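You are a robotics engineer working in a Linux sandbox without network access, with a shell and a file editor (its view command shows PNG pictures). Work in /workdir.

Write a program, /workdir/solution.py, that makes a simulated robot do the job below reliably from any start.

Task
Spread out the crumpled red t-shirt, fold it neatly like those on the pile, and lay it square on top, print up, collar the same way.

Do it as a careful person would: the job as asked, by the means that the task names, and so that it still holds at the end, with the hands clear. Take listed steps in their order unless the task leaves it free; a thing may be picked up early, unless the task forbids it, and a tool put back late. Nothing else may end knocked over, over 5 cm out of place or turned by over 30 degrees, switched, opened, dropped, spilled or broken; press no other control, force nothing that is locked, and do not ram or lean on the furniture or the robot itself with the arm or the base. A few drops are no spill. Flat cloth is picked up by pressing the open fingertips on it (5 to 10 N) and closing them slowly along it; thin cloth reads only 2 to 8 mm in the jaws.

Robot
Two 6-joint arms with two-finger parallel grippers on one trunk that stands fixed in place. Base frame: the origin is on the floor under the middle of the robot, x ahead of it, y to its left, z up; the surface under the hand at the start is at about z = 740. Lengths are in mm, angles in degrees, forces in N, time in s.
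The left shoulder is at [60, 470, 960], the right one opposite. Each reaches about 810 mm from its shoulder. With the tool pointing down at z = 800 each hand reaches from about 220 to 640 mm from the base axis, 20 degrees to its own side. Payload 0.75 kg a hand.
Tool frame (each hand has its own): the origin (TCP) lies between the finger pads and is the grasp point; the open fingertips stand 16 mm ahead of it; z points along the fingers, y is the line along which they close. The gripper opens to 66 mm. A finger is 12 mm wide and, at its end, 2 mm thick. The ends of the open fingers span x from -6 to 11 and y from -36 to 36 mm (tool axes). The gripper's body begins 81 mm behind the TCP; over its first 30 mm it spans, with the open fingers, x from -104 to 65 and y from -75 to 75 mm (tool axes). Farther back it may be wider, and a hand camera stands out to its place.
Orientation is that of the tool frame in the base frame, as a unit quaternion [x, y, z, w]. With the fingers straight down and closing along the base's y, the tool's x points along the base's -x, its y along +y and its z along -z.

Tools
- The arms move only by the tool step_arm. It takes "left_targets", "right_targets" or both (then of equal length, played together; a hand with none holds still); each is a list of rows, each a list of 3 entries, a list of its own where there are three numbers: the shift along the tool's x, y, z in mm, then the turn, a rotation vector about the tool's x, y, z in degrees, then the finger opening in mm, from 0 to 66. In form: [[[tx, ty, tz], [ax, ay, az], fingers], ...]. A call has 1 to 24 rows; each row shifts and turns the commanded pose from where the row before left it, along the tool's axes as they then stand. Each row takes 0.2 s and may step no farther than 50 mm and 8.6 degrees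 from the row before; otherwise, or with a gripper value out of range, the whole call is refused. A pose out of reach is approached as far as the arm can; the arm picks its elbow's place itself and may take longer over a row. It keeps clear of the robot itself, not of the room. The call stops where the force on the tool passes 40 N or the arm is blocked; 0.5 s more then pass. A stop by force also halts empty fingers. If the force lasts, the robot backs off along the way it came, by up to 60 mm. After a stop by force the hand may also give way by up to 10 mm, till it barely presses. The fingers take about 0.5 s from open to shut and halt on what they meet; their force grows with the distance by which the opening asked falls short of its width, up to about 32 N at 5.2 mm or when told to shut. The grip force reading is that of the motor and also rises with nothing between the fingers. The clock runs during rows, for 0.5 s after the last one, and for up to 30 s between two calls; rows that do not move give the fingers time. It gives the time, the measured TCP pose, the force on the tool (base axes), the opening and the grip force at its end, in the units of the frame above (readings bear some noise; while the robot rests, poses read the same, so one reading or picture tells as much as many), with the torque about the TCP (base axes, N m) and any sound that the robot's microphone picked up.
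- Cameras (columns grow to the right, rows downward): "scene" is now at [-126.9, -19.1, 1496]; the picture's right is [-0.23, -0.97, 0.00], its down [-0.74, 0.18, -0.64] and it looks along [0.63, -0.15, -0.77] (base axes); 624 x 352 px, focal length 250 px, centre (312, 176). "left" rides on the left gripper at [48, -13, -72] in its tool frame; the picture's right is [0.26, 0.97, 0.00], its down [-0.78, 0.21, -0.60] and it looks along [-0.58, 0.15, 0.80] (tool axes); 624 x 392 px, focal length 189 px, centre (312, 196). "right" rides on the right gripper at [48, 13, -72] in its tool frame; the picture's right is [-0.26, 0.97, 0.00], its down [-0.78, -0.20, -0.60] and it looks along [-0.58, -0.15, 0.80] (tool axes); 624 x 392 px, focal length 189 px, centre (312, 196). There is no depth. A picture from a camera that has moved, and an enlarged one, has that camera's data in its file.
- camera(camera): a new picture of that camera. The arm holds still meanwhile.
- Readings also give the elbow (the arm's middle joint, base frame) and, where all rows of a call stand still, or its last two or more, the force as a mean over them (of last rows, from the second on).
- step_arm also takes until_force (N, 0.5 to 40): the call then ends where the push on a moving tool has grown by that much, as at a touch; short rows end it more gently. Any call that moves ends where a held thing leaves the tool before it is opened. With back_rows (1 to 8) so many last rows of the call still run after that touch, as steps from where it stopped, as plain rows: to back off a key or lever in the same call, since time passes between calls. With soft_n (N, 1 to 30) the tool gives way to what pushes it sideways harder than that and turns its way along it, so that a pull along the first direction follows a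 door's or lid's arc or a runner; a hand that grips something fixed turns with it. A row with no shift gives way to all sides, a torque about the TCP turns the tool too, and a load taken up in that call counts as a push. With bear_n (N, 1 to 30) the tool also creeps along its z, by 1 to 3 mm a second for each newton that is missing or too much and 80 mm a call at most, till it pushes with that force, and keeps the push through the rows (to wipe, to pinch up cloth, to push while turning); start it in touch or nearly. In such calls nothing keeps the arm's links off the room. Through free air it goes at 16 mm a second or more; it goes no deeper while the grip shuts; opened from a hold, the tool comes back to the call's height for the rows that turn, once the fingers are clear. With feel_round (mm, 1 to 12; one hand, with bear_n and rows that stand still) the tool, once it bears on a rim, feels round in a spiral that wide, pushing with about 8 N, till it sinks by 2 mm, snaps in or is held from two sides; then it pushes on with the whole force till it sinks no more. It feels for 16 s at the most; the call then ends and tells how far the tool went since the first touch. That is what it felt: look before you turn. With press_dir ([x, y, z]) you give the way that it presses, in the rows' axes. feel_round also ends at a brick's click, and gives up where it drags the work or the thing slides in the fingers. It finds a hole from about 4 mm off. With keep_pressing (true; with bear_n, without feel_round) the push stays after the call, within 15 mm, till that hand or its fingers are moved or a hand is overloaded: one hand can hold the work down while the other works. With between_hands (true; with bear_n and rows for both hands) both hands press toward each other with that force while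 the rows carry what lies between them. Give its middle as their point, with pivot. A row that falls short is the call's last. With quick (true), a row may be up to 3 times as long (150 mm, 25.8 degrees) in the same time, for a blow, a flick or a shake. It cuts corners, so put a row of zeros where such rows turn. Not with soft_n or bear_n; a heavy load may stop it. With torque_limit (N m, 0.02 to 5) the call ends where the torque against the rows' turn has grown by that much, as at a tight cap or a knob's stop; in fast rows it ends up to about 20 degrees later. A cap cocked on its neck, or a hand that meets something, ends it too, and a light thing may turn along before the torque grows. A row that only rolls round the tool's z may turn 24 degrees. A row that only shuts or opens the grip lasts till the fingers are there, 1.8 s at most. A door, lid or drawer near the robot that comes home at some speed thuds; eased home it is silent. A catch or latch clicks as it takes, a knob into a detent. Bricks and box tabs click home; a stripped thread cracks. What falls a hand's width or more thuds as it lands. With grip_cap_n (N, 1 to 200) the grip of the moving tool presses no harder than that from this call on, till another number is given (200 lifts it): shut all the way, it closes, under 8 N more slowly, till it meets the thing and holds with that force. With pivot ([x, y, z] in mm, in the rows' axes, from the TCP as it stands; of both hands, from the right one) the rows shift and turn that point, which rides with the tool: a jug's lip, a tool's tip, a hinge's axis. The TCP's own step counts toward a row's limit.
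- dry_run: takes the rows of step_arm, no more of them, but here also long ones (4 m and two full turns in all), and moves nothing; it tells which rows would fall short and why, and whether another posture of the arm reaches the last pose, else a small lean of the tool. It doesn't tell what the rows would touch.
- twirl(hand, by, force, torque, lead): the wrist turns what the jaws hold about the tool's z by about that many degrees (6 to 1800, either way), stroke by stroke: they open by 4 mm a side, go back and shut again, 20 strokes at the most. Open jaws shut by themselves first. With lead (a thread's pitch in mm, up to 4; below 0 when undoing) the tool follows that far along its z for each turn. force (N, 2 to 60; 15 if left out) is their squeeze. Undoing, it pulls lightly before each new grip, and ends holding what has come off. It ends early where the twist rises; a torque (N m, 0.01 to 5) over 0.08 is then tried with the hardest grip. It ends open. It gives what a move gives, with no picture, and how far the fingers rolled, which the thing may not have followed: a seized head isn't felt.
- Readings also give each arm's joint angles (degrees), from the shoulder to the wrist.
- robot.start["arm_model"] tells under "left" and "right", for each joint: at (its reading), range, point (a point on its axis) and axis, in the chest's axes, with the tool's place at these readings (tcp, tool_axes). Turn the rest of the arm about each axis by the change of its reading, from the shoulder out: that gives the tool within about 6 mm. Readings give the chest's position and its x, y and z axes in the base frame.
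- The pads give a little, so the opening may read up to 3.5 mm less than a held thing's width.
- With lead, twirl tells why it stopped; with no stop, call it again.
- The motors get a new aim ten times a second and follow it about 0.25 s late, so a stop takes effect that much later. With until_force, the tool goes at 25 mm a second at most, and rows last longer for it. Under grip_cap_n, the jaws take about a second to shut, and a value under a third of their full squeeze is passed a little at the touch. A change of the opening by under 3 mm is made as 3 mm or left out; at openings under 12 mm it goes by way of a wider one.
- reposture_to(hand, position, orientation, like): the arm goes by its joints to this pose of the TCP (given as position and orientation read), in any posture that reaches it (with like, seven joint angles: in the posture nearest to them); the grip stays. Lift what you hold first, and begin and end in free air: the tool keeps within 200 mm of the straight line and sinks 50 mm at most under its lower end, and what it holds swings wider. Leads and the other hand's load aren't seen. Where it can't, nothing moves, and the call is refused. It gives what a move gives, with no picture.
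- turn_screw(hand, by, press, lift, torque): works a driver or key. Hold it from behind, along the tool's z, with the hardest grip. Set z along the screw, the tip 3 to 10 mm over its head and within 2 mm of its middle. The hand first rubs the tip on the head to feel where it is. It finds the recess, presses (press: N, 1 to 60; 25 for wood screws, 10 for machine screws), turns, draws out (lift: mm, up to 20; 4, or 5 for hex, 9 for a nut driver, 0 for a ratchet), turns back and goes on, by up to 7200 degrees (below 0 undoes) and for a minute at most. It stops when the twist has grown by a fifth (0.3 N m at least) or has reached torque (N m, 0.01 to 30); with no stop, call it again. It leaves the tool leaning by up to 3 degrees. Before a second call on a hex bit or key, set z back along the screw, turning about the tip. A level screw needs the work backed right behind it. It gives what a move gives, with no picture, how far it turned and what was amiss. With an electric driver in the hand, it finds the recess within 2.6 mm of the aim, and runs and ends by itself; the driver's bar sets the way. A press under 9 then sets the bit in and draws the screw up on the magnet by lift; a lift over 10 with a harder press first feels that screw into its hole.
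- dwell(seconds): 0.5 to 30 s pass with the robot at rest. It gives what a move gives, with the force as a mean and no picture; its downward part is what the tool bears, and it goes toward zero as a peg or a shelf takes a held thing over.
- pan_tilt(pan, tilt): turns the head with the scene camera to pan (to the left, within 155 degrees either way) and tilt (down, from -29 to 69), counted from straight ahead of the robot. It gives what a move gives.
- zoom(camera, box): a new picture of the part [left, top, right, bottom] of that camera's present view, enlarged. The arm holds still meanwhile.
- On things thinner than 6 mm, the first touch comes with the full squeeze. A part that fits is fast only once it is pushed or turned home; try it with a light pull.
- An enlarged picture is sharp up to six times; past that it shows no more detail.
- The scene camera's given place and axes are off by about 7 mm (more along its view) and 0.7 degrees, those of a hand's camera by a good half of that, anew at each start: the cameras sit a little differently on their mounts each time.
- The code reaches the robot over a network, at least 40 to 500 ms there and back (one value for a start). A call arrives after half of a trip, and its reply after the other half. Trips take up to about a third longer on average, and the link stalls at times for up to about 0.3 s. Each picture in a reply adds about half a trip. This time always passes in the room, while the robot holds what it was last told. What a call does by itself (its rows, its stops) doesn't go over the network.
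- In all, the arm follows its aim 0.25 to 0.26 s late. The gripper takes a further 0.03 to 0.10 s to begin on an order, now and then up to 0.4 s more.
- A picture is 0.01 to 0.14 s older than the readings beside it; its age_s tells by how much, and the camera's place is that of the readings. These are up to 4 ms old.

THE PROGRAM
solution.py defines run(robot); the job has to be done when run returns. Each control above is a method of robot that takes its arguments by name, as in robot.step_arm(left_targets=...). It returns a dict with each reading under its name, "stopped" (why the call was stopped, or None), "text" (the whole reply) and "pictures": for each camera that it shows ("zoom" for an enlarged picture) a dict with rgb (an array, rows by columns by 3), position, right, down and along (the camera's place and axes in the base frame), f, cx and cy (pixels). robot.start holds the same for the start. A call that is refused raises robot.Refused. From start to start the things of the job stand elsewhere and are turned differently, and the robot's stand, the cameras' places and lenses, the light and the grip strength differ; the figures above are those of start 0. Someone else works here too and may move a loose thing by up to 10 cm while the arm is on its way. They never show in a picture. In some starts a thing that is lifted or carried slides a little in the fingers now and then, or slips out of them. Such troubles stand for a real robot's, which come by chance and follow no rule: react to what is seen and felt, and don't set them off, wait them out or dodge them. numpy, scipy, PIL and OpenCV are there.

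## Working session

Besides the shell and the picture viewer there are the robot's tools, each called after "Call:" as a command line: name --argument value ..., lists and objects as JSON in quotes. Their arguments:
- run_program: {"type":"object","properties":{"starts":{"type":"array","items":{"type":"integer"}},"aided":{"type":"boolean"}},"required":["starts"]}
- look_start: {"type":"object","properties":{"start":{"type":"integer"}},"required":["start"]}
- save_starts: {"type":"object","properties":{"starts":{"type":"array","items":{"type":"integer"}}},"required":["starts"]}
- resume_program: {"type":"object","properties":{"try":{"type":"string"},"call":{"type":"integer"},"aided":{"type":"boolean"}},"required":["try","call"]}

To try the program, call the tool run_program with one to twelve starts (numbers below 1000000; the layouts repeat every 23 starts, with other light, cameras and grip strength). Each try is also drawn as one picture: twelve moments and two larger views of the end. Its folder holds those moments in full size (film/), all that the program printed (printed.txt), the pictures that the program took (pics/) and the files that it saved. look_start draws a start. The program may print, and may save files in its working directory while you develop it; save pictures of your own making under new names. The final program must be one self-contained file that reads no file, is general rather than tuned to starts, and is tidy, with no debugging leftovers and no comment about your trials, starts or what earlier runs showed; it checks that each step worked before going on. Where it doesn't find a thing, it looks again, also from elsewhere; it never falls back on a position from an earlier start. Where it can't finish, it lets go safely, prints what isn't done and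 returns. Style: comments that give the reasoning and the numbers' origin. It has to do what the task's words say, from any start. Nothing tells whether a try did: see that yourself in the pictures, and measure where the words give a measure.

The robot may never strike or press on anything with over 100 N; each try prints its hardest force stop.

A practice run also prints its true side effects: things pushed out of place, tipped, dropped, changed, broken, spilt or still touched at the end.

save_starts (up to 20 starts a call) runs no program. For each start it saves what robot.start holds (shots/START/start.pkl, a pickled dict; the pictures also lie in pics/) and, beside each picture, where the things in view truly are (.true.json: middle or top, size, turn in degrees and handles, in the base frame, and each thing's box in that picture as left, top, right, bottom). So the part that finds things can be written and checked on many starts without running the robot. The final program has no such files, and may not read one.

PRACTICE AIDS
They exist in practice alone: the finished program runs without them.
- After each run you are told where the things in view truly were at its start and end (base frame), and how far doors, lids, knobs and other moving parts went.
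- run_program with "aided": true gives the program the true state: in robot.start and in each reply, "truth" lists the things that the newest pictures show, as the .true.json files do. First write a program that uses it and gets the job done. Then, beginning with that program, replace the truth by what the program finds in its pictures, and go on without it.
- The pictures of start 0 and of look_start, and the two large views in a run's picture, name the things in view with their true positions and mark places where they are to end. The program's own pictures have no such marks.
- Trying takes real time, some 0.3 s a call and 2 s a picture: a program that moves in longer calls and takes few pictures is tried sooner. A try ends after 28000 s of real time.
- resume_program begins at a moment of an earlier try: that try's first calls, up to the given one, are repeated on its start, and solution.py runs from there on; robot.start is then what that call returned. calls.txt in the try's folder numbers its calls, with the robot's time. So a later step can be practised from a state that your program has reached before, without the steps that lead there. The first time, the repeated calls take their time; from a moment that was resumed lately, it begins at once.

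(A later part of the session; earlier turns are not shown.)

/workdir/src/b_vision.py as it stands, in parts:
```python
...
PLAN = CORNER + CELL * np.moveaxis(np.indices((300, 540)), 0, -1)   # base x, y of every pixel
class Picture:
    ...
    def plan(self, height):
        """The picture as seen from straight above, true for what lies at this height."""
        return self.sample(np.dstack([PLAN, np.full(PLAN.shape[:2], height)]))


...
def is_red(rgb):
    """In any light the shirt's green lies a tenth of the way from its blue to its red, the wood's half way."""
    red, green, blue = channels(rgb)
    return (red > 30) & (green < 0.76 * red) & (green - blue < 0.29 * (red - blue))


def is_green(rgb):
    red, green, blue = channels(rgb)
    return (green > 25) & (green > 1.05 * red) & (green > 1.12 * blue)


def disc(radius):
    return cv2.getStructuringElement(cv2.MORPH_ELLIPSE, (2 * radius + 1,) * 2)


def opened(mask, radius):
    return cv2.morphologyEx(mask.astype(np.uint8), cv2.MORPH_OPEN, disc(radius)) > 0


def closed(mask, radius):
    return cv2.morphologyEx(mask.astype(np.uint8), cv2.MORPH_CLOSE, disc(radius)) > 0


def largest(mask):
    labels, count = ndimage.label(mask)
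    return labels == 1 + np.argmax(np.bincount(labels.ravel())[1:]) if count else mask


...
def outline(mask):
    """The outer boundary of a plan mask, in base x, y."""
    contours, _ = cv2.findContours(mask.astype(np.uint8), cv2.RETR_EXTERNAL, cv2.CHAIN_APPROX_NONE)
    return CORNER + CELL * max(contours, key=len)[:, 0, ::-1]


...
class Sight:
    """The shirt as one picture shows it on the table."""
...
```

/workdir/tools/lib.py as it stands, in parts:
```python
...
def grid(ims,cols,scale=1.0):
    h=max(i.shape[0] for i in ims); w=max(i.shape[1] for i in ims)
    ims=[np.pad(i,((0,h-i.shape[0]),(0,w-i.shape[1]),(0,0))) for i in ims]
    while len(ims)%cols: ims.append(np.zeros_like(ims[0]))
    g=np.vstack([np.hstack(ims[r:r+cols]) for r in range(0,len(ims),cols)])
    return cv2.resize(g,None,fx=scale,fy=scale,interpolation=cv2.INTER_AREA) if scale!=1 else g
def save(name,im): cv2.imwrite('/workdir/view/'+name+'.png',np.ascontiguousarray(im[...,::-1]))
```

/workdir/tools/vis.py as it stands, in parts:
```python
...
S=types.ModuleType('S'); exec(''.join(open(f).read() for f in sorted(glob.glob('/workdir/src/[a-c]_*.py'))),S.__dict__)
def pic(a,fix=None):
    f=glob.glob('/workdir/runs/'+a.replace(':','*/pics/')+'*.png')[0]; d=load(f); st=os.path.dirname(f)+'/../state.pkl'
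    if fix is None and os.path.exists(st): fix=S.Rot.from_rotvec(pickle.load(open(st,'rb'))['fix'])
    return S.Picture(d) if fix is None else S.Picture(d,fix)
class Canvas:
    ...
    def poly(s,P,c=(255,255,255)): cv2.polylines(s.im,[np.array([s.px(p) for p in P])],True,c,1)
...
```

```bash
cd /workdir && sed -n 1,290p src/c_job.py
```

```text
# ---------------------------------------------------------------- looking and handling

WORK_BOX = [220, -270, TABLE], [740, 380, TABLE + 20]
PILE_BOX = [190, -560, TABLE], [640, -110, PILE_TOP + 30]
WHOLE_BOX = [190, -560, TABLE], [790, 520, PILE_TOP]


class Worker:
    """The robot's eye and hands, and what it can do with cloth."""

    def __init__(self, robot):
        self.robot, self.arms = robot, Arms(robot)
        self.fix = Rot.identity()
        self.view = None

    def turn_head(self, pan=0, tilt=45):
        self.robot.pan_tilt(pan=pan, tilt=tilt)
        self.view = Picture(self.robot.camera(camera='scene')['pictures']['scene'])

    def zoom(self, low, high):
        """An enlarged picture of the box between two corners."""
        pixels = self.view.project(np.array(np.meshgrid(*zip(low, high))).reshape(3, -1).T)
        size = vec(self.view.rgb.shape[1::-1])
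        box = vec(np.clip(pixels.min(0), 0, size - 20), np.clip(pixels.max(0), 20, size))
        return Picture(self.robot.zoom(camera='scene', box=box.astype(int).tolist())['pictures']['zoom'], self.fix)

    def search(self, what, find, box):
        """What find makes of a picture of the box; failing that, of the whole table with the head turned about."""
        found = find(self.zoom(*box))
        if found is None:
            for pan, tilt in ((0, 45), (-25, 52), (25, 52), (0, 62)):
                self.turn_head(pan, tilt)
                found = find(self.zoom(*WHOLE_BOX))
                if found is not None:
                    break
            self.turn_head()
        if found is None:
            raise Setback('%s is not in sight' % what)
        return found

    def find_shirt(self, height=TABLE + 4, box=WORK_BOX):
        def find(picture):
            sight = Sight(picture, height)
            return sight if area(sight.mask) > 0.1 * FLAT_AREA and not sight.cut_off else None

        return self.search('the red shirt', find, box)

    def glance(self, height=TABLE + 4):
        """As much of the shirt as shows past the hands."""
        sight = Sight(self.zoom(*WORK_BOX), height)
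        if not sight.mask.any():
            raise Setback('the red shirt is hidden')
        return sight

    def calibrate(self):
        """Make the scene camera and the hands agree, by showing it the shut fingertips from the side."""
        arms = self.arms
        box = [250, -230, TABLE], [640, 230, TABLE + 100]
        empty = self.zoom(*box)
        shown = []
        for x in (310, 560, 400, 480):
            arms.move(*({hand: Goal(vec(x, 80 * SIDE[hand], z), attitude(-80 * SIDE[hand], 42), 0) for hand in HANDS}
                        for z in (870, 835)))
            picture = self.zoom(*box)
            for hand in HANDS:
                pixel = find_fingertip(picture, empty, arms.tip(hand), arms.rot(hand))
                if pixel is not None:
                    shown.append((hand, arms.tip(hand) - picture.place, picture.ray(pixel)))
            if all(sum(whose == hand for whose, _, _ in shown) >= 2 for hand in HANDS):
                break
        if {whose for whose, _, _ in shown} == set(HANDS):
            # What the hands have in common is the camera's error; what is left over is each hand's own.
            self.fix = Rot.align_vectors([sum(unit(read) for _, read, _ in shown)], [sum(ray for _, _, ray in shown)])[0]
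            for hand in HANDS:
                rays = [(read, self.fix.apply(ray)) for whose, read, ray in shown if whose == hand]
                arms.correct(hand, np.mean([ray * read[2] / ray[2] - read for read, ray in rays], 0))
        LOG('calibrated', len(shown), self.fix.as_rotvec(degrees=True).round(2), {h: b.round() for h, b in arms.bias.items()})  #DEV
        self.step_aside()

    def step_aside(self, *hands):
        """Up and apart first: hands that lean toward each other would meet if they were set upright there."""
        tips = {hand: self.arms.asked[hand].tip for hand in hands or HANDS}
        self.arms.move({hand: Goal(tip + [0, 0, np.clip(830 - tip[2], 0, 90)]) for hand, tip in tips.items()},
                       {hand: Goal(vec(tip[0], tip[1] + 60 * SIDE[hand], max(tip[2], 890))) for hand, tip in tips.items()},
                       {hand: self.arms.aside(hand) for hand in tips})

    def pinch(self, goals, sight, gap=36, inward=0):
        """Pinch the cloth at each hand's goal; a hand that comes up empty tries again further into the cloth."""
        arms = self.arms
        if any(goal is None for goal in goals.values()):
            raise Spoilt('a hand does not reach the place to pinch')
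        for attempt in range(3):
            arms.move({hand: Goal(goal.tip + [0, 0, 100], goal.rot, gap) for hand, goal in goals.items()},
                      {hand: Goal(goal.tip + [0, 0, 45 + (gap > 60) * 15]) for hand, goal in goals.items()})
            if attempt == 0 and area(opened(self.glance().mask & (sight.depth < -14), 3)) > 900:
                raise Setback('the shirt has been moved')
            self.press_and_shut(goals, gap, inward)
            goals = {hand: goal._replace(tip=goal.tip + vec(8 * sight.inward(goal.tip[:2]), 0))
                     for hand, goal in goals.items() if not arms.holds(hand)}
            if not goals:
                return
        raise Setback('the fingers get no hold of the cloth')

    def press_and_shut(self, goals, gap, inward):
        """Press the open fingertips down with about 7 N and shut them, moving inward by so much meanwhile."""
        arms = self.arms
        # Of jaws that lean sideways one finger touches first, and the hand has to sink by as much while they shut.
        sink = {hand: abs(goal.rot.apply([0, gap / 2, 0])[2]) for hand, goal in goals.items()}
        # The joints' lag and friction stay as they are for as long as the hands go on sinking.
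        friction = {hand: arms.upward_force(hand) for hand in goals}
        give = {hand: arms.give(hand) for hand in goals}
        arms.move({hand: Goal(goal.tip - arms.lag(hand) + [0, 0, sink[hand] + 3 - 3 * give[hand]]) for hand, goal in goals.items()},
                  step=25)
        for _ in range(4):
            push = {hand: arms.upward_force(hand) - friction[hand] for hand in goals}
            deeper = {hand: arms.asked[hand].tip - [0, 0, np.clip((7 - push[hand]) * give[hand] + 2 * (push[hand] < 2), -3, 12)]
                      for hand in goals}
            if min(push.values()) > 2.5:
                break
            arms.move({hand: Goal(tip) for hand, tip in deeper.items()})
        wait = {hand: Goal() for hand in goals}
        arms.move({hand: Goal(tip) for hand, tip in deeper.items()},
                  {hand: Goal(tip - [0, inward * SIDE[hand], sink[hand] + 1], gap=0) for hand, tip in deeper.items()}, wait, wait)

    def carry(self, *ways, step=45):
        self.arms.move(*ways, step=step)
        for hand in ways[-1]:
            if not self.arms.holds(hand):
                raise Setback('the cloth has slipped from the %s hand' % hand)

    def steer(self, *ways, step=35):
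        """Carry through the ways one by one, each time allowing for the lag that the one before ended with."""
        for way in ways:
            self.carry({hand: goal._replace(tip=goal.tip - np.clip(self.arms.lag(hand), -25, 25)) for hand, goal in way.items()},
                       step=step)

    def turn_over(self, paths, drop):
        """Carry each hand's pinch along an arc from one point to another, ending drop above the table."""
        def at(hand, angle):
            (begin, end), part = paths[hand], (1 - np.cos(angle)) / 2
            # Flatter than a half circle, so that the flap never gets taut and pulls at the rest.
            height = max(12 + 0.28 * np.linalg.norm(end - begin), 38) * np.sin(angle) + drop * angle / np.pi
            return Goal(vec(begin + part * (end - begin), TABLE + height), self.arms.asked[hand].rot)

        self.carry(*({hand: at(hand, angle) for hand in paths} for angle in np.linspace(0, np.pi, 7)[1:]), step=35)

    def let_go(self, *hands):
        self.arms.move({hand: Goal(gap=30) for hand in hands})
        self.step_aside(*hands)

    def wipe_off(self, wipes):
        """Let go on the move: the cloth's end stands upright in the jaws, and the trailing finger lays it flat."""
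        tips = {hand: self.arms.asked[hand].tip for hand in wipes}
        self.arms.move(*({hand: Goal(tips[hand] + vec(part * wipes[hand], up), gap=24) for hand in wipes}
                         for part, up in ((0.05, 0), (0.2, 0), (0.55, 0), (1, 0), (1.1, 40))))
        self.step_aside(*wipes)


def pair(x, y, z, span, square=False):
    """Both hands abreast in the air, span apart; if square, closing along x and leaning straight ahead."""
    def goal(hand, ahead):
        tip = [ahead, y + SIDE[hand] * span / 2, z]
        return in_air(hand, tip, -90 * SIDE[hand], toward=0) if square else in_air(hand, tip)

    reached = min(goal(hand, x).tip[0] for hand in HANDS)
    return {hand: goal(hand, reached) for hand in HANDS}


def facing(frame, span, v, z, yaw):
    """Both hands side by side over a frame that heads away from the robot, each turned by yaw toward the other."""
    return {hand: in_air(hand, vec(frame.place(SIDE[hand] * span / 2, v), z), frame.heading - yaw * SIDE[hand],
                         lean=22, toward=frame.heading - 0.8 * yaw * SIDE[hand]) for hand in HANDS}


def astride(frame, span, v, z):
    """Both hands at the sides of such a frame, closing across it; leaning apart keeps their 150 mm rails clear."""
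    return {hand: Goal(vec(frame.place(SIDE[hand] * span / 2, v), z), attitude(frame.heading, lean, frame.heading - 40 * SIDE[hand]))
            for hand, lean in ((LEFT, 32), (RIGHT, 26))}


# ---------------------------------------------------------------- the job

GRIP_U, GRIP_V = 148, 372            # where the shoulders are pinched: at the seams, 18 mm inside their edge
FOLD = 86                            # the side folds' distance from the middle line; they end up some 5 mm wider
ROOM = PILE_SIZE[0] / 2 + 12 + CUFF_HIGH[0]     # from the pile's middle to that of a spread shirt beside it


class Job(Worker):
    def __init__(self, robot):
        super().__init__(robot)
        self.home = self.pile = None     # the pile's frame where it belongs, and where it was last seen
        self.near = self.middle = 0      # where the table begins in x, and the y along which the work is done
        self.line = None                 # the shirt's frame: from the middle of its hem toward the robot
        self.length = 0                  # of the shirt with its sides folded in
        self.laid = False                # whether the shirt has been put on the pile
        self.restarts = 0

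    def demand(self, met, what):
        """Begin anew if the shirt is not as it should be; after two new beginnings, make the best of it."""
        LOG('demand', what, met)  #DEV
        if not met and self.restarts < 2:
            raise Spoilt(what)

    def prepare(self):
        self.turn_head()
        self.step_aside()
        self.calibrate()
        self.near = find_near_edge(self.find_shirt())
        self.home = self.look_at_pile()
        LOG('pile', self.pile.origin, self.pile.heading, 'near', self.near); dump(self)  #DEV

    # ------------------------------------------------------------ the pile

    def look_at_pile(self):
        if self.laid:
            self.pile = fit_box(self.find_shirt(PILE_TOP + 14, PILE_BOX).mask, self.pile.heading, 3)[0]
        else:
            self.pile = self.search('the pile', find_pile, PILE_BOX)
        LOG('pile at', self.pile.origin.round(), round(self.pile.heading))  #DEV
        return self.pile

    def move_pile(self, goal, slack):
        """Slide the pile sideways till it is within slack of a frame: both open fingers push low on its bottom shirt."""
        arms, short = self.arms, 0
        for attempt in range(3):
            pile = self.pile
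            miss = pile.local(goal.origin)[0]
            if abs(miss) < slack and abs(wrap(goal.heading - pile.heading)) < 20:
                return
            sign = np.sign(miss)
            short = np.clip(miss, -25, 25) + short if attempt and miss * short >= 0 else 0

            def at(frame, clear, z):
                point = frame.place(-sign * (NEAT_SIZE[0] / 2 + clear), 0)
                return {RIGHT: Goal(vec(point, z), attitude(frame.heading + 90 * sign, 35), 66)}

            arms.move(at(pile, 35, 900), at(pile, 35, TABLE + 32))
            z = TABLE + 9 - arms.lag(RIGHT)[2]
            end = Frame(goal.place(short, 0), goal.heading)
            # The arm sinks by the joints' friction once it moves sideways, so it is sent a little higher.
            arms.move(at(pile, 35, z), at(pile, 7, z + 6), at(end, 0, z + 8), at(end, 0, z + 8), at(end, 30, z + 16), step=16)
            arms.move(at(end, 42, 900), {RIGHT: arms.aside(RIGHT)})
            self.look_at_pile()

    def make_room(self):
        """Both arms reach best at y = 0, so the pile has to stand a sleeve's length to the right of that."""
        self.look_at_pile()
        if self.pile.origin[1] > 12 - ROOM:
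            self.move_pile(Frame([self.home.origin[0], min(self.home.origin[1], -ROOM)], self.home.heading), 12)
        self.middle = max(self.pile.origin[1] + ROOM, 0)

    # ------------------------------------------------------------ spreading out

    def spread_out(self):
        """Work on the shirt till it lies flat and print down, with its collar toward the robot."""
        self.make_room()
        lays = 0
        for _ in range(7):
            sight = self.find_shirt()
            frame = sight.find_yoke()
            fits = sight.matches(frame)
            # Heaps fit a third of the yoke's outline by chance, a flat yoke two thirds of it.
            laid_out = abs(wrap(frame.heading - 180)) < 20 and area(sight.mask) > 0.7 * FLAT_AREA
            yoke_shows = fits[NECK].mean() > 0.45 and (fits[YOKE].mean() > 0.52 or laid_out)
            LOG('spread', frame.origin.round(), round(frame.heading), 'yoke', fits[YOKE].mean().round(2), 'neck', fits[NECK].mean().round(2), 'area', area(sight.mask) / FLAT_AREA, 'print', area(sight.printed))  #DEV
            if laid_out and area(sight.printed) > 2000:
                # Print up. Taken by its right sleeve with the left hand, it comes out the other way round.
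                self.shake_out(sight, LEFT, self.nearest_reached(LEFT, sight, frame.place(*CUFF_HIGH)))
                lays = 0
            elif laid_out and self.lies_flat(sight, frame, lenient=lays >= 2):
                return
            elif yoke_shows and lays < 3 and all(self.shoulder_goals(frame).values()):
                self.lay_by_shoulders(sight, frame)
                lays += 1
            else:
                self.shake_out(sight, *self.sharpest_corner(sight))
                lays = 0
        raise Setback('the shirt does not come to lie flat')

    def lies_flat(self, sight, frame, lenient=True):
        """Whether the shirt shows nearly all of its area and both sleeves; notes its middle line."""
        frame = sight.settle(frame, np.ones(len(EDGE), bool), slop=10)
        neck = sight.settle(frame, YOKE & (abs(EDGE[:, 0]) < 170), slop=4).place(0, 418)
        low = sight.sides(frame, (40, 70, 100)).mean(0)
        self.line = Frame(sight.edge(low, unit(low - neck)), bearing(neck - low))
        u, v = self.line.local(outline(sight.mask)).T
        LOG('line', self.line.origin.round(), round(self.line.heading, 1), 'u', u.min().round(), u.max().round(), 'v', v.max().round())  #DEV
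        return (area(sight.mask) > (0.84 if lenient else 0.9) * FLAT_AREA and min(u.max(), -u.min()) > (205 if lenient else 222)
```

```bash
cd /workdir && sed -n 290,570p src/c_job.py; cat src/dev_log.py exp/full.py; cat tools/vis.py tools/dry.py; cat /tmp/f.py
```

```text
        return (area(sight.mask) > (0.84 if lenient else 0.9) * FLAT_AREA and min(u.max(), -u.min()) > (205 if lenient else 222)
                and v.max() > 385 and abs(self.line.place(0, 200)[1] - self.middle) < 50)

    def nearest_reached(self, hand, sight, point):
        """The point just inside the shirt's outline that is nearest to this one, of those that the hand reaches."""
        edge = outline(sight.mask)
        for each in edge[np.argsort(np.linalg.norm(edge - point, axis=1))][::4]:
            if on_table(hand, each):
                return each + 14 * sight.inward(each)
        raise Setback('the shirt is out of reach')

    def sharpest_corner(self, sight):
        """A hand and the point for it to pinch: folds are round, so a sharp corner is likely the shirt's own."""
        edge = outline(sight.mask)
        cloth = sight.mask.astype(np.float32)
        blunt = np.mean([at_points(cv2.filter2D(cloth, -1, disc(r) / disc(r).sum()), edge) for r in (6, 10, 16, 25)], 0)
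        # The pile hides the table for 60 mm behind it, and the fingers need room beside it.
        free = (abs(self.pile.local(edge) - [0, 25]) > NEAT_SIZE / 2 + [35, 60]).any(1) & (edge[:, 0] > self.near)
        for hand in HANDS if edge[:, 1].mean() > -130 else HANDS[::-1]:
            for index in np.argsort(blunt + np.linalg.norm(edge - SHOULDER[hand][:2], axis=1) / 8000)[:len(edge) // 2]:
                point = edge[index] + 14 * sight.inward(edge[index])
                if free[index] and on_table(hand, point):
                    return hand, point
        raise Setback('the shirt is out of reach')

    def shake_out(self, sight, hand, point):
        """Lay the shirt out by the diagonal that begins at this point."""
        self.pinch({hand: on_table(hand, point)}, sight)
        side, other = SIDE[hand], OTHER[hand]
        x, y = max(365, self.near + 110), -45 if hand == LEFT else 90
        # The diagonal is 520 long: at 560 over the table all hangs free. Lowered sideways, the lowest end trails.
        self.carry({hand: in_air(hand, vec(point, TABLE + 150))}, {hand: in_air(hand, [x, y, TABLE + 560])})
        self.carry({hand: in_air(hand, [x, y + 50 * side, TABLE + 530])}, {hand: in_air(hand, [x, y + 220 * side, TABLE + 370])})
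        sight = self.glance()
        edge = outline(sight.mask)
        edge = edge[np.linalg.norm(edge - edge[np.argmin(edge[:, 1] * side)], axis=1) < 160]
        # Of that end the far side is taken, which the camera sees without the hanging part in the way.
        outward = direction(-50 * side)
        self.pinch({other: on_table(other, edge[np.argmax(edge @ outward)] - 14 * outward)}, sight)
        x, y = self.near + 60, self.middle + 30
        span = self.stretch(y)
        self.carry(pair(x + 270, y, 1080, span), pair(x + 40, y, 825, span), pair(x, y, 765, span))
        self.let_go(*HANDS)

    def stretch(self, y):
        """Raise both hands and part them till the cloth between them is nearly straight; gives their distance."""
        x = 600
        span = np.linalg.norm(self.arms.tip(LEFT) - self.arms.tip(RIGHT))
        self.carry(pair(480, y, 1090, span - 20), pair(x, y, 1140, span))
        zs, ys = np.meshgrid(np.arange(1220, 700, -CELL), np.arange(-300, 420, CELL), indexing='ij')
        for _ in range(3):
            mask = shirt_in(self.zoom([x, -250, TABLE], [x, 380, 1200]).sample(np.dstack([np.full_like(ys, x), ys, zs])))[0]
            between = (abs(ys[0] - y) < span / 8) & mask.any(0)
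            if not between.any():
                raise Setback('the shirt is not seen hanging')
            sag = np.mean([self.arms.tip(hand)[2] for hand in HANDS]) - np.median(zs[mask.argmax(0), 0][between])
            slack = 8 * max(sag, 0) ** 2 / (3 * span)     # a parabola's length beyond its chord
            LOG('span', span, 'sag', sag, 'slack', slack)  #DEV
            if slack < 12 or span >= 490:
                break
            span = min(span + 0.75 * slack, 490)
            self.carry(pair(x, y, 1140, span))
        return span

    @staticmethod
    def shoulder_goals(frame):
        points = sorted(frame.place([-GRIP_U, GRIP_U], GRIP_V), key=lambda point: -point[1])
        return {hand: on_table(hand, point, frame.heading + 90) for hand, point in zip(HANDS, points)}

    def lay_by_shoulders(self, sight, frame):
        """Hang the shirt from its shoulders and lay it toward the robot, so that the hem trails flat."""
        goals = self.shoulder_goals(frame)
        self.pinch(goals, sight, 40)
        end = self.near + 420 - GRIP_V

        def at(ahead, height):
            return pair(end + ahead, self.middle, TABLE + height, 2 * GRIP_U + 8, square=True)

        self.carry({hand: in_air(hand, goal.tip + [0, 0, 120], self.arms.yaw(hand)) for hand, goal in goals.items()},
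                   at(250, 340), at(GRIP_V + 45, GRIP_V + 40))
        SNAP(self, (600, -250, 740), (700, 380, 1200))  #DEV
        self.carry(at(GRIP_V + 45, GRIP_V + 8), at(GRIP_V - 15, GRIP_V - 40), at(90, 75), at(30, 25), at(0, 10))
        self.let_go(*HANDS)

    # ------------------------------------------------------------ folding

    def fold_sleeves(self):
        """Carry each sleeve's tip across the back till its shoulder is folded at FOLD; the side comes along."""
        sight = self.find_shirt()
        if not self.lies_flat(sight, self.line):
            raise Spoilt('the shirt does not lie flat')
        line = self.line
        edge = line.local(outline(sight.mask))
        # The line heads for the robot, so the left hand's side is that of negative u.
        tips = {hand: edge[np.argmax(edge @ [-SIDE[hand], 0.15])] + [20 * SIDE[hand], -3] for hand in HANDS}
        self.pinch({hand: on_table(hand, line.place(*tips[hand]), line.heading) for hand in HANDS}, sight, 40)
        for hand, drop in zip(HANDS, (22, 29)):
            (u, v), sign = tips[hand], -SIDE[hand]
            outward = sign * line.axes[0]
            # The tip's mirror image, less the 35 mm that the jaws gather; 24 toward the collar keeps the side straight.
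            self.turn_over({hand: (line.place(u, v), line.place(sign * (2 * FOLD + 35) - u, v + 24))}, drop)
            sight = self.glance(TABLE + 8)
            fold = np.median([(sight.edge(line.place(0, each), outward) - line.origin) @ outward for each in range(330, 385, 10)])
            more = np.clip(2 * (fold - FOLD), 0, 70)
            LOG('fold at', fold, 'more', more)  #DEV
            self.carry({hand: Goal(self.arms.asked[hand].tip + vec(-more * outward + 4 * line.axes[1], -14))}, step=25)
            self.wipe_off({hand: -45 * outward})

    def look_at_strip(self):
        """The shirt with its sides folded in, and its outline in the frame of its middle line."""
        sight = self.find_shirt(TABLE + 8)
        top, low = (sight.sides(self.line, vs).mean(0) for vs in ((300, 330, 360), (60, 100, 140)))
        self.line = Frame(sight.edge(low, unit(low - top)), bearing(top - low))
        edge = self.line.local(outline(sight.mask))
        strip(sight, self.line); LOG('strip', self.line.origin.round(), round(self.line.heading, 1), 'length', edge[:, 1].max().round(), 'top', abs(edge[edge[:, 1] > 200, 0]).max().round(), 'all', abs(edge[:, 0]).max().round())  #DEV
        if edge[:, 1].max() < 360 or abs(edge[edge[:, 1] > 200, 0]).max() > 125:
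            raise Spoilt('the sides are not folded in')
        return sight, edge

    def tuck_hem(self):
        """The sleeves' pull fades toward the hem and leaves it too wide: draw its flaps further in."""
        for allowed in (98, 103):
            sight, edge = self.look_at_strip()
            line, edge = self.line, edge[edge[:, 1] < 75]
            goals, paths, wipes = {}, {}, {}
            for hand in HANDS:
                sign = -SIDE[hand]
                width, v = edge[np.argmax(sign * edge[:, 0])] * [sign, 1]
                LOG('hem', hand, width, v)  #DEV
                if width > 122:       # the corner has not come over: take it from the table
                    begin, end, v, yaw, wipe = width - 16, 48, max(v, 22), line.heading, 22
                elif width > allowed:  # a narrow flap lies on top: take it by its middle
                    begin = width - 0.6 * (HEM[0] - width)
                    end, v, yaw, wipe = max(begin - 2 * (width - FOLD + 2), 22), 42, line.heading + 90, 0
                else:
                    continue
                v = next((each for each in v + np.arange(0, 60, 6) if on_table(hand, line.place(sign * begin, each))), v)
                paths[hand] = line.place(sign * begin, v), line.place(sign * end, v)
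                goals[hand], wipes[hand] = on_table(hand, paths[hand][0], yaw), -sign * wipe * line.axes[0]
            if not goals:
                return
            self.pinch(goals, sight, 30)
            self.turn_over(paths, 12)
            self.wipe_off(wipes)

    def fold_in_half(self):
        """Bring the shoulders over the hem, and so far beyond it that the packet is as long as those on the pile."""
        sight, edge = self.look_at_strip()
        self.demand(abs(edge[:, 0]).max() < 108, 'the sides are not folded in neatly')
        line = self.line
        # Pinch 16 mm inside each corner of the shoulders, clear of the stiff neckband.
        points = {hand: sight.edge(side + 16 * SIDE[hand] * line.axes[0], line.axes[1]) - 16 * line.axes[1]
                  for hand, side in zip(HANDS, sight.sides(line, range(335, 375, 8))[::-1])}
        self.pinch({hand: on_table(hand, points[hand], line.heading - 110 * SIDE[hand], 22) for hand in HANDS}, sight, 35)
        span = np.linalg.norm(points[LEFT] - points[RIGHT])
        here = Frame((points[LEFT] + points[RIGHT]) / 2, line.heading + 180)
        self.length = here.local(line.origin)[1] + 16
        # The hem has to come to x = 575 for the hands to reach past it; lifting alone draws it in by 30.
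        back = np.clip(line.origin[0] - 605, 0, here.origin[0] - 210)
        self.carry(facing(here, span - 12, -0.3 * back, TABLE + 60, 105), facing(here, span - 14, -back, TABLE + 122, 100))
        sight = self.glance(TABLE + 6)
        aside, hem = here.local(sight.edge(sight.sides(line, (150, 170, 190)).mean(0), here.axes[1]))
        there = Frame(here.place(aside, 0), here.heading)
        # The top half gets half of what the shoulders pass the hem by; the bend and the hem's sliding along take 20.
        end = hem + np.clip(2 * (NEAT_SIZE[1] - 12) + 5 - self.length, 15, 90)
        LOG('length', self.length, 'back', back, 'hem', there.place(0, hem), 'end', there.place(0, end))  #DEV
        # Lower than 110 the sleeves drag and bunch up; much higher they swing out sideways.
        self.steer(*(facing(there, span - 2, -back + part * (end + back), TABLE + up, yaw)
                     for part, up, yaw in ((0.2, 115, 95), (0.5, 122, 88), (0.77, 92, 78), (0.93, 52, 70), (1, 21, 68))))
        SNAP(self, *WORK_BOX)  #DEV
        self.wipe_off({hand: 38 * here.axes[1] + 6 * SIDE[hand] * here.axes[0] for hand in HANDS})

    # ------------------------------------------------------------ onto the pile

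    def look_at_packet(self):
        sight = self.find_shirt(TABLE + 13)
        packet, size = fit_box(sight.mask, self.line.heading + 180, 3)
        LOG('packet', packet.origin.round(), round(packet.heading, 1), size.round(), 'out', sticks_out(sight.mask, packet, size), 'print', area(sight.printed))  #DEV
        if abs(size - NEAT_SIZE).max() > 55 or area(sight.printed) < 1500:
            raise Spoilt('the shirt is not folded in half')
        self.demand(abs(size - NEAT_SIZE).max() < 25 and sticks_out(sight.mask, packet, size) < 15, 'the packet is not neat')
        return sight, packet, size

    def lay_on_pile(self):
        """Carry the packet by both sides of its open end, through all layers, and lay it away from the robot."""
        _, packet, size = self.look_at_packet()
        self.look_at_pile()
        # The pile comes as near as leaves 35 mm for a finger beside the packet. The farther out it stands, the
        # more it is turned, which keeps it in the left hand's reach.
        heading = np.interp(self.pile.origin[0], [320, 470], [-2, 20])
        y = packet.origin[1] - size[0] / 2 - 35 - Frame([0, 0], heading + 5).place(*NEAT_SIZE / 2)[1]
        x = self.pile.origin[0] - (y - self.pile.origin[1]) * np.tan(np.radians(heading + self.pile.heading) / 2)
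        self.move_pile(Frame([x, y], heading), 22)
        sight, packet, size = self.look_at_packet()
        # The hem lies under the shoulders: the bend takes 32 of the length, and the pinch stays 25 short of the hem.
        tail = np.clip(self.length - 32 - size[1] - 25, 95, size[1] - 40)
        grip = tail - size[1] / 2
        span = size[0] - 58
        LOG('tail', tail, 'grip', packet.place(0, grip), 'span', span)  #DEV
        self.pinch(astride(packet, span + 16, grip, TABLE), sight, 66, inward=8)
        clear = PILE_TOP + tail + 40
        self.carry(*(astride(packet, span, grip - back, z) for back, z in ((10, TABLE + 70), (60, TABLE + 150), (90, clear))), step=30)
        pile = self.pile = find_pile(self.zoom(*PILE_BOX)) or self.pile
        LOG('pile at', self.pile.origin.round(), round(self.pile.heading))  #DEV
        end = grip - 6                   # the tail does not lie out fully, so the packet ends up this much farther
        self.steer(*(astride(pile, span, end - back * tail, z) for back, z in
                     ((0.97, clear), (0.92, PILE_TOP + tail), (0.45, PILE_TOP + 0.7 * tail), (0.06, PILE_TOP + 50), (0, PILE_TOP + 14))),
                   step=30)
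        LOG('at', [vec(pile.local(self.arms.tip(h)[:2]), self.arms.tip(h)[2] - PILE_TOP).round() for h in HANDS], 'end', end)  #DEV
        self.laid = True
        self.wipe_off({hand: 30 * SIDE[hand] * pile.axes[0] for hand in HANDS})

    def check_on_pile(self):
        """What is amiss with the shirt on the pile, if anything."""
        sight = self.find_shirt(PILE_TOP + 14, PILE_BOX)
        packet, size = fit_box(sight.mask, self.pile.heading, 3)
        edges = abs(self.pile.local(packet.origin)) + abs(size - NEAT_SIZE) / 2
        LOG('on pile', self.pile.local(packet.origin).round(), round(wrap(packet.heading - self.pile.heading), 1), size.round(), 'out', sticks_out(sight.mask, packet, size))  #DEV
        if edges.max() > 25 or abs(wrap(packet.heading - self.pile.heading)) > 12:
            return 'the shirt does not lie square on the pile'
        if abs(size - NEAT_SIZE).max() > 25 or sticks_out(sight.mask, packet, size) > 15:
            return 'the shirt on the pile is not folded neatly'
        return None

    # ------------------------------------------------------------ the whole

    def set_down(self):
        """Lower what is still held onto the middle of the table, and clear the hands."""
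        arms = self.arms
        holding = [hand for hand in HANDS if arms.holds(hand) and arms.tip(hand)[2] > TABLE + 70]
        empty = [hand for hand in HANDS if hand not in holding]
        if empty:
            self.let_go(*empty)
        if holding:
            span = np.linalg.norm(arms.tip(LEFT) - arms.tip(RIGHT)) * (len(holding) - 1)
            high = max(TABLE + 250, *(arms.tip(hand)[2] for hand in holding))
            arms.move(*({hand: Goal(vec(x, self.middle + 30 + SIDE[hand] * span / 2, z)) for hand in holding}
                        for x, z in ((520, high), (480, TABLE + 170), (self.near + 110, TABLE + 40))))
            self.let_go(*holding)

    def attempt(self, step):
        """Run a step; after a setback, clear the hands and give the setback."""
        try:
            step()
            return None
        except (Setback, self.robot.Refused) as setback:
            print('%s: %s' % (step.__name__, setback))
            LOG('SETBACK', step.__name__, setback)  #DEV
            for _ in range(2):
                with suppress(Setback, self.robot.Refused):
                    self.set_down()
                    break
            return setback

    def finish(self):
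        """Put the pile back in its place and say how the job stands."""
        amiss = self.check_on_pile() if self.laid else 'the shirt is not folded and on the pile'
        if not self.laid:
            with suppress(Setback):
                self.look_at_pile()
        self.move_pile(self.home, 22)
        print('Not done: %s.' % amiss if amiss else 'The shirt lies folded on the pile.')
        if np.linalg.norm(self.pile.origin - self.home.origin) > 50:
            print('Not done: the pile is not back in its place.')

    def do(self):
        steps = [self.prepare, self.spread_out, self.fold_sleeves, self.tuck_hem, self.fold_in_half, self.lay_on_pile]
        stage = setbacks = 0
        while stage < len(steps) and setbacks < 8 and not self.laid:
            setback = self.attempt(steps[stage])
            setbacks += setback is not None
            if setback is None:
                stage += 1
            elif isinstance(setback, Spoilt):
                stage, self.restarts = 1, self.restarts + (stage > 1)
        if self.home is None or (self.attempt(self.finish) and self.attempt(self.finish)):
            print('Not done: the job could not be finished.')


def run(robot):
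    Job(robot).do()


# ---- dev logging
import time as _time, pickle as _pickle, os as _os
_T=[_time.time()]
def LOG(*a):
    with open('log.txt','a') as f: print(*a,file=f)
class Spy:
    def __init__(s,robot): s.r=robot; s.start=robot.start; s.Refused=robot.Refused; s.n=0; s.truth(robot.start)
    def truth(s,r):
        for t in r.get('truth') or []:
            if 'own_corners' in t: s.shirt=t; LOG('     truth',np.array(t['own_corners']).astype(int).tolist(),'neck',np.array(t['neck']).astype(int).tolist(),'open',t['lies_open'],'top',t['top_z'],'corners',np.array(t['corners']).astype(int).tolist())
            if t['name']=='folded green t-shirt' and t['centre'][2]>785: s.pile=t
    def __getattr__(s,name):
        def call(**kw):
            import sys
            r=getattr(s.r,name)(**kw); s.n+=1
            fr=sys._getframe(1); who=[]
            while fr and len(who)<2:
                if fr.f_code.co_name not in('play','move','run','<module>'): who.append(fr.f_code.co_name)
                fr=fr.f_back
            line=f"{s.n} t={r.get('clock','')} real={_time.time()-_T[0]:.0f} {name} {'<'.join(who)}"; _T[0]=_time.time()
            if name=='step_arm':
                for h in HANDS:
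                    if h+'_targets' in kw:
                        tip=np.array(r[h+'_position'])+Rot.from_quat(r[h+'_orientation']).apply(TIP)
                        line+=f" | {h[0]} {tip.round().astype(int).tolist()} F{np.round(r[h+'_contact_force']).astype(int).tolist()} gap {r[h+'_finger_gap']}/{r[h+'_grip_force']:.0f}"
                extra=[l for l in r['text'].split('\n') if not l.startswith(('left_','right_','chest','head','clock','left joints','right joints'))]
                if extra or r['stopped']: line+=f"\n    !! {r['stopped']} {extra}"
            LOG(line); s.truth(r); return r
        return call
def dump(j): _pickle.dump(dict(fix=j.fix.as_rotvec(),bias=j.arms.bias,pile=(j.pile.origin,j.pile.heading),near=j.near,middle=j.middle,view=j.view.__dict__),open('state.pkl','wb'))
def restore(robot,run):
    import glob
    d=_pickle.load(open(glob.glob('/workdir/runs/'+run+'*/state.pkl')[0],'rb')); j=Job(robot)
    j.fix=Rot.from_rotvec(d['fix']); j.pile=Frame(*d['pile']); j.near=d['near']; j.middle=d['middle']; j.view=Picture.__new__(Picture); j.view.__dict__=d['view']
    for h in HANDS: j.arms.correct(h,d['bias'][h])
    dump(j); return j
def variant():
    import fcntl
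    with open('/workdir/exp/queue','r+') as f:
        fcntl.flock(f,fcntl.LOCK_EX); L=f.read().strip().split('\n'); f.seek(0); f.truncate(); f.write('\n'.join(L[1:]+L[:1])+'\n')
    LOG('variant',L[0]); print(L[0]); return eval('dict('+L[0]+')')
def SNAP(j,low=(200,-520,740),high=(620,200,1050)): j.zoom(low,high)
def strip(s,f,vs=range(20,420,55)): LOG('   widths',[(v,)+tuple(round(f.local(s.edge(f.place(0,v),sg*f.axes[0]))[0]) for sg in(-1,1)) for v in vs])
def run(robot):
    robot=Spy(robot); j=Job(robot); j.restarts=2; j.do()
import sys; sys.path.insert(0,'/workdir/tools'); sys.path.insert(0,'/workdir')
from lib import load,grid,save,glob,np,cv2
import time,types,os,pickle
S=types.ModuleType('S'); exec(''.join(open(f).read() for f in sorted(glob.glob('/workdir/src/[a-c]_*.py'))),S.__dict__)
def pic(a,fix=None):
    f=glob.glob('/workdir/runs/'+a.replace(':','*/pics/')+'*.png')[0]; d=load(f); st=os.path.dirname(f)+'/../state.pkl'
    if fix is None and os.path.exists(st): fix=S.Rot.from_rotvec(pickle.load(open(st,'rb'))['fix'])
    return S.Picture(d) if fix is None else S.Picture(d,fix)
class Canvas:
    def __init__(s,p,z=744,x0=200,x1=740,y0=-280,y1=400,k=1.25,label=''):
        s.x1,s.y1,s.k=x1,y1,k
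        X,Y=np.meshgrid(np.arange(x1,x0,-k),np.arange(y1,y0,-k),indexing='ij'); s.im=p.sample(np.dstack([X,Y,X*0+z]))
        for x in range(-1000,1000,50):
            for y in range(-1000,1000,50): s.dot([x,y],(0,255,255),2 if x%100==0 and y%100==0 else 1)
        for x in range(300,800,100): cv2.putText(s.im,str(x),(1,s.px([x,0])[1]+4),0,.4,(255,255,255),1)
        for y in range(-500,600,100): cv2.putText(s.im,str(y),(s.px([0,y])[0]-12,s.im.shape[0]-3),0,.4,(255,255,255),1)
        cv2.putText(s.im,label,(30,14),0,.5,(255,255,0),1)
    def px(s,p): return (int(round((s.y1-p[1])/s.k)),int(round((s.x1-p[0])/s.k)))
    def dot(s,p,c=(255,255,255),r=1): cv2.circle(s.im,s.px(p),r,c,-1)
    def poly(s,P,c=(255,255,255)): cv2.polylines(s.im,[np.array([s.px(p) for p in P])],True,c,1)
def yoke(p,label='',**k):
    t=time.time(); g=S.Sight(p); t1=time.time(); f=g.find_yoke(); m=g.matches(f)
    print(label,'%.2f %.2f s'%(t1-t,time.time()-t1),f.origin.round(),round(f.heading),'yoke %.2f neck %.2f all %.2f'%(m[S.YOKE].mean(),m[S.NECK].mean(),m.mean()),'print',S.area(g.printed),'area',S.area(g.mask))
    c=Canvas(p,label=label,**k); c.poly(S.outline(g.mask),(0,0,255))
    for e,ok in zip(f.place(*S.EDGE.T),m): c.dot(e,(0,255,0) if ok else (255,255,255))
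    return c.im
if __name__=='__main__':
    save('a',grid([yoke(pic(a),a) for a in sys.argv[2:]],int(sys.argv[1])))
import sys; sys.argv=['x','0']; sys.path.insert(0,'/workdir/tools')
exec(open('/workdir/tools/fake.py').read().replace("solution.run(Fake(int(sys.argv[1])))",""))
S=solution; import cv2
class Pic:
    """a synthetic plan view of a red polygon"""
    def __init__(s,poly): s.poly=poly
    def plan(s,h):
        im=np.zeros((300,540,3),np.uint8)+np.uint8([140,100,60]); cv2.fillPoly(im,[np.round((s.poly-S.CORNER)/2)[:,::-1].astype(np.int32)],(180,60,55)); return im
def sight(f,P): return S.Sight(Pic(f.place(*np.array(P,float).T)))
def rect(w,a,b): return [(-w,a),(w,a),(w,b),(-w,b)]
def show(n=3000): print(open('log.txt').read()[-n:]); open('log.txt','w')
exec(open('/workdir/tools/dry.py').read())
j=S.restore(S.Spy(Fake(0)),'014_start0'); j.step_aside(); f=S.Frame([640,25],-176.6)
s=sight(f,rect(92,0,405)); s2=sight(f,rect(92,43,405)); n=[0]
def lk(*a): n[0]+=1; return s if n[0]==1 else s2
j.look=lk
hem=j.fold_in_half(s,f)
j.pile=S.Frame([367,-235],15)
s=sight(hem,rect(92,-165,55)); j.look=lambda *a:s
j.lay_on_pile(s,hem); print(''.join(l for l in open('log.txt') if 'camera' not in l and 'zoom' not in l and not ('pinch' in l and 'gap 2.3' not in l))); open('log.txt','w')
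```

```bash
cd /workdir && cat > /tmp/p.py <<'E'
exec(open('/workdir/tools/vis.py').read().split("if __name__")[0])
ims=[]
for a in ['031:113','028:118','029:109','031:135','029:124']:
    p=pic(a); z=753 if a not in('031:135','029:124') else 816
    g=S.Sight(p,z); m=S.PLAN[g.mask].mean(0)
    c=Canvas(p,z=z,x0=m[0]-160,x1=m[0]+160,y0=m[1]-160,y1=m[1]+160,k=0.7,label=a); c.poly(S.outline(g.mask),(0,0,255)); ims.append(c.im[:456,:456])
save('a',grid(ims,3))
E
python /tmp/p.py; ls runs | tail -20; cat tools/fake.py
```

```text
013_start9
014_start0
014_start4
015_start0
016_start0
017_start0
018_start0
019_start0
020_start0
021_start0
022_start0
023_start0
024_start0
025_start0
026_start0
027_start0
028_start0
029_start0
030_start0
031_start0
import sys,pickle,json,numpy as np,os
sys.path.insert(0,'/workdir')
from scipy.spatial.transform import Rotation as Rot
import solution
class Refused(Exception): pass
class Fake:
    Refused=Refused
    def __init__(s,i):
        s.start=pickle.load(open(f'/workdir/shots/{i}/start.pkl','rb')); s.r=dict(s.start); s.k=0
    def step_arm(s,**kw):
        s.r=dict(s.r)
        for h in ('left','right'):
            for t,a,g in kw.get(h+'_targets',[]):
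                assert np.linalg.norm(t)<=50 and np.linalg.norm(a)<=8.6,(t,a)
                R=Rot.from_quat(s.r[h+'_orientation']); s.r[h+'_position']=(np.array(s.r[h+'_position'])+R.apply(t)).tolist(); R=R*Rot.from_rotvec(a,degrees=True); s.r[h+'_orientation']=R.as_quat().tolist(); s.r[h+'_finger_gap']=max(g,2.3)
                sp=solution.spare_reach(h,np.array(s.r[h+'_position'])+R.apply(solution.TIP),R)
                if sp<3: print('reach',h,np.round(s.r[h+'_position']),round(sp))
        s.r['clock']=round(s.r['clock']+.7+.2*max(len(v) for k,v in kw.items() if 'targets' in k),1)
        return s.r
    def pan_tilt(s,**k): return s.r
    def camera(s,**k): return {'pictures':s.start['pictures']}
    def zoom(s,**k): return {'pictures':{'zoom':s.start['pictures']['scene']}}
os.makedirs('/tmp/fake',exist_ok=True); os.chdir('/tmp/fake'); open('log.txt','w')
solution.run(Fake(int(sys.argv[1])))
```

View /workdir/view/a.png

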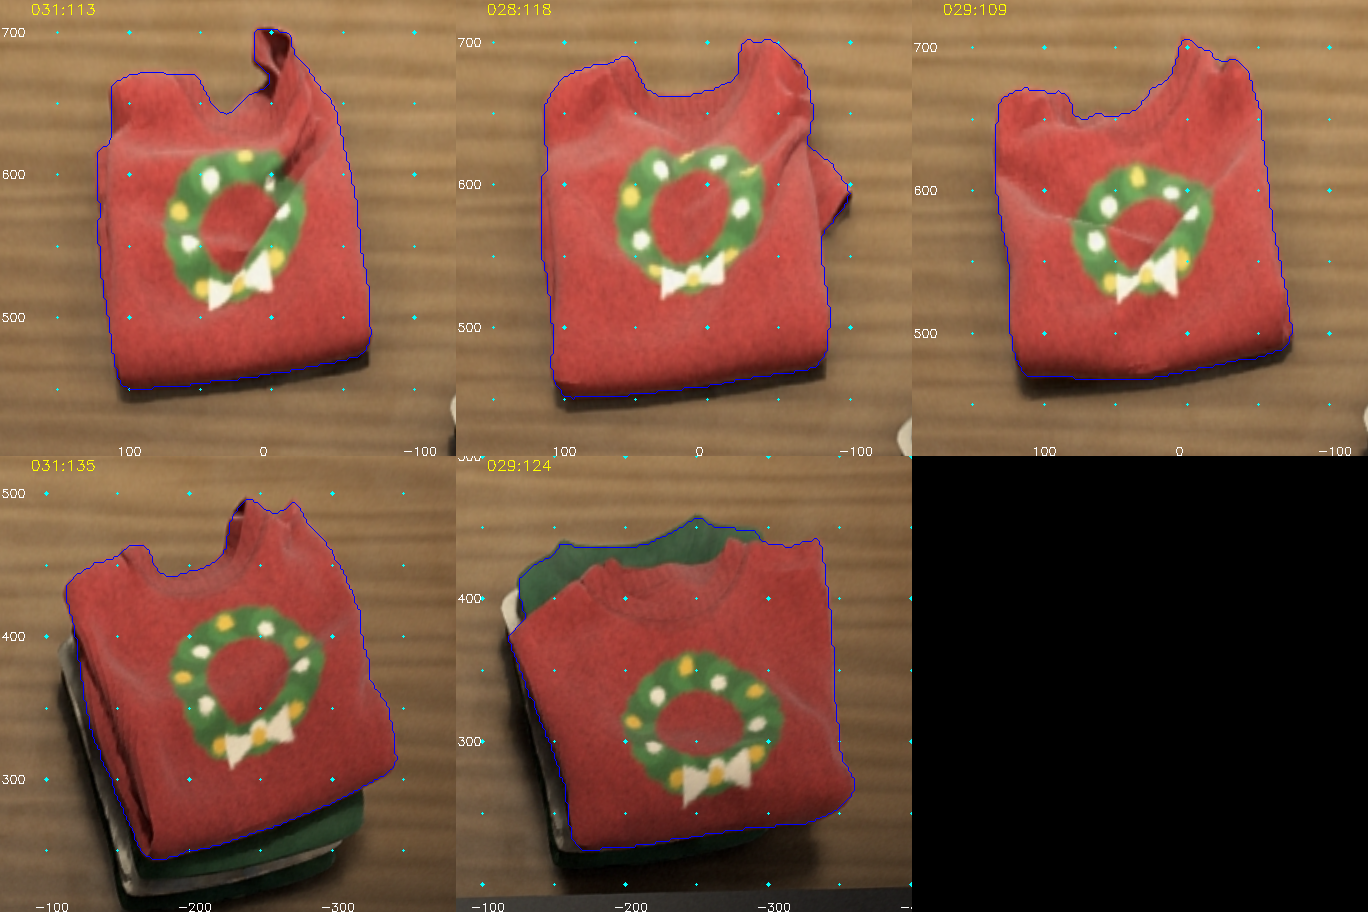

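```bash
cd /workdir && cat > /tmp/p.py <<'E'
exec(open('/workdir/tools/vis.py').read().split("if __name__")[0])
from scipy import ndimage
for a in ['031:113','028:118','029:109','031:135','029:124']:
    p=pic(a); z=753 if a not in('031:135','029:124') else 816
    rgb=p.plan(z); red=S.largest(S.opened(S.is_red(rgb),1)); gr=S.is_green(rgb)
    labels,count=ndimage.label(S.closed(gr,3)&~red)
    print(a,red.sum(),gr.sum(),count,np.bincount(labels.ravel())[1:])
    for l in range(1,count+1):
        patch=labels==l; rim=(cv2.dilate(patch.astype(np.uint8),S.disc(4))>0)&~patch; print('  ',l,patch.sum(),red[rim].mean().round(2))
E
python /tmp/p.py
```

```text
031:113 7203 9718 4 [9057    1    7  911]
   1 9057 0.0
   2 1 0.0
   3 7 0.16
   4 911 0.27
028:118 8685 8963 7 [   6    1    2 8389    1    4  820]
   1 6 0.0
   2 1 0.0
   3 2 0.0
   4 8389 0.0
   5 1 0.0
   6 4 0.0
   7 820 0.26
029:109 7791 9718 6 [   1 9199    4    1   12  780]
   1 1 0.0
   2 9199 0.0
   3 4 0.0
   4 1 0.0
   5 12 0.18
   6 780 0.28
031:135 7769 1415 5 [700   1   1  13 913]
   1 700 0.12
   2 1 0.0
   3 1 0.07
   4 13 0.29
   5 913 0.28
029:124 7837 1604 6 [  1   1  10 947   1 782]
   1 1 0.0
   2 1 0.0
   3 10 0.26
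   4 947 0.29
   5 1 0.0
   6 782 0.31
```

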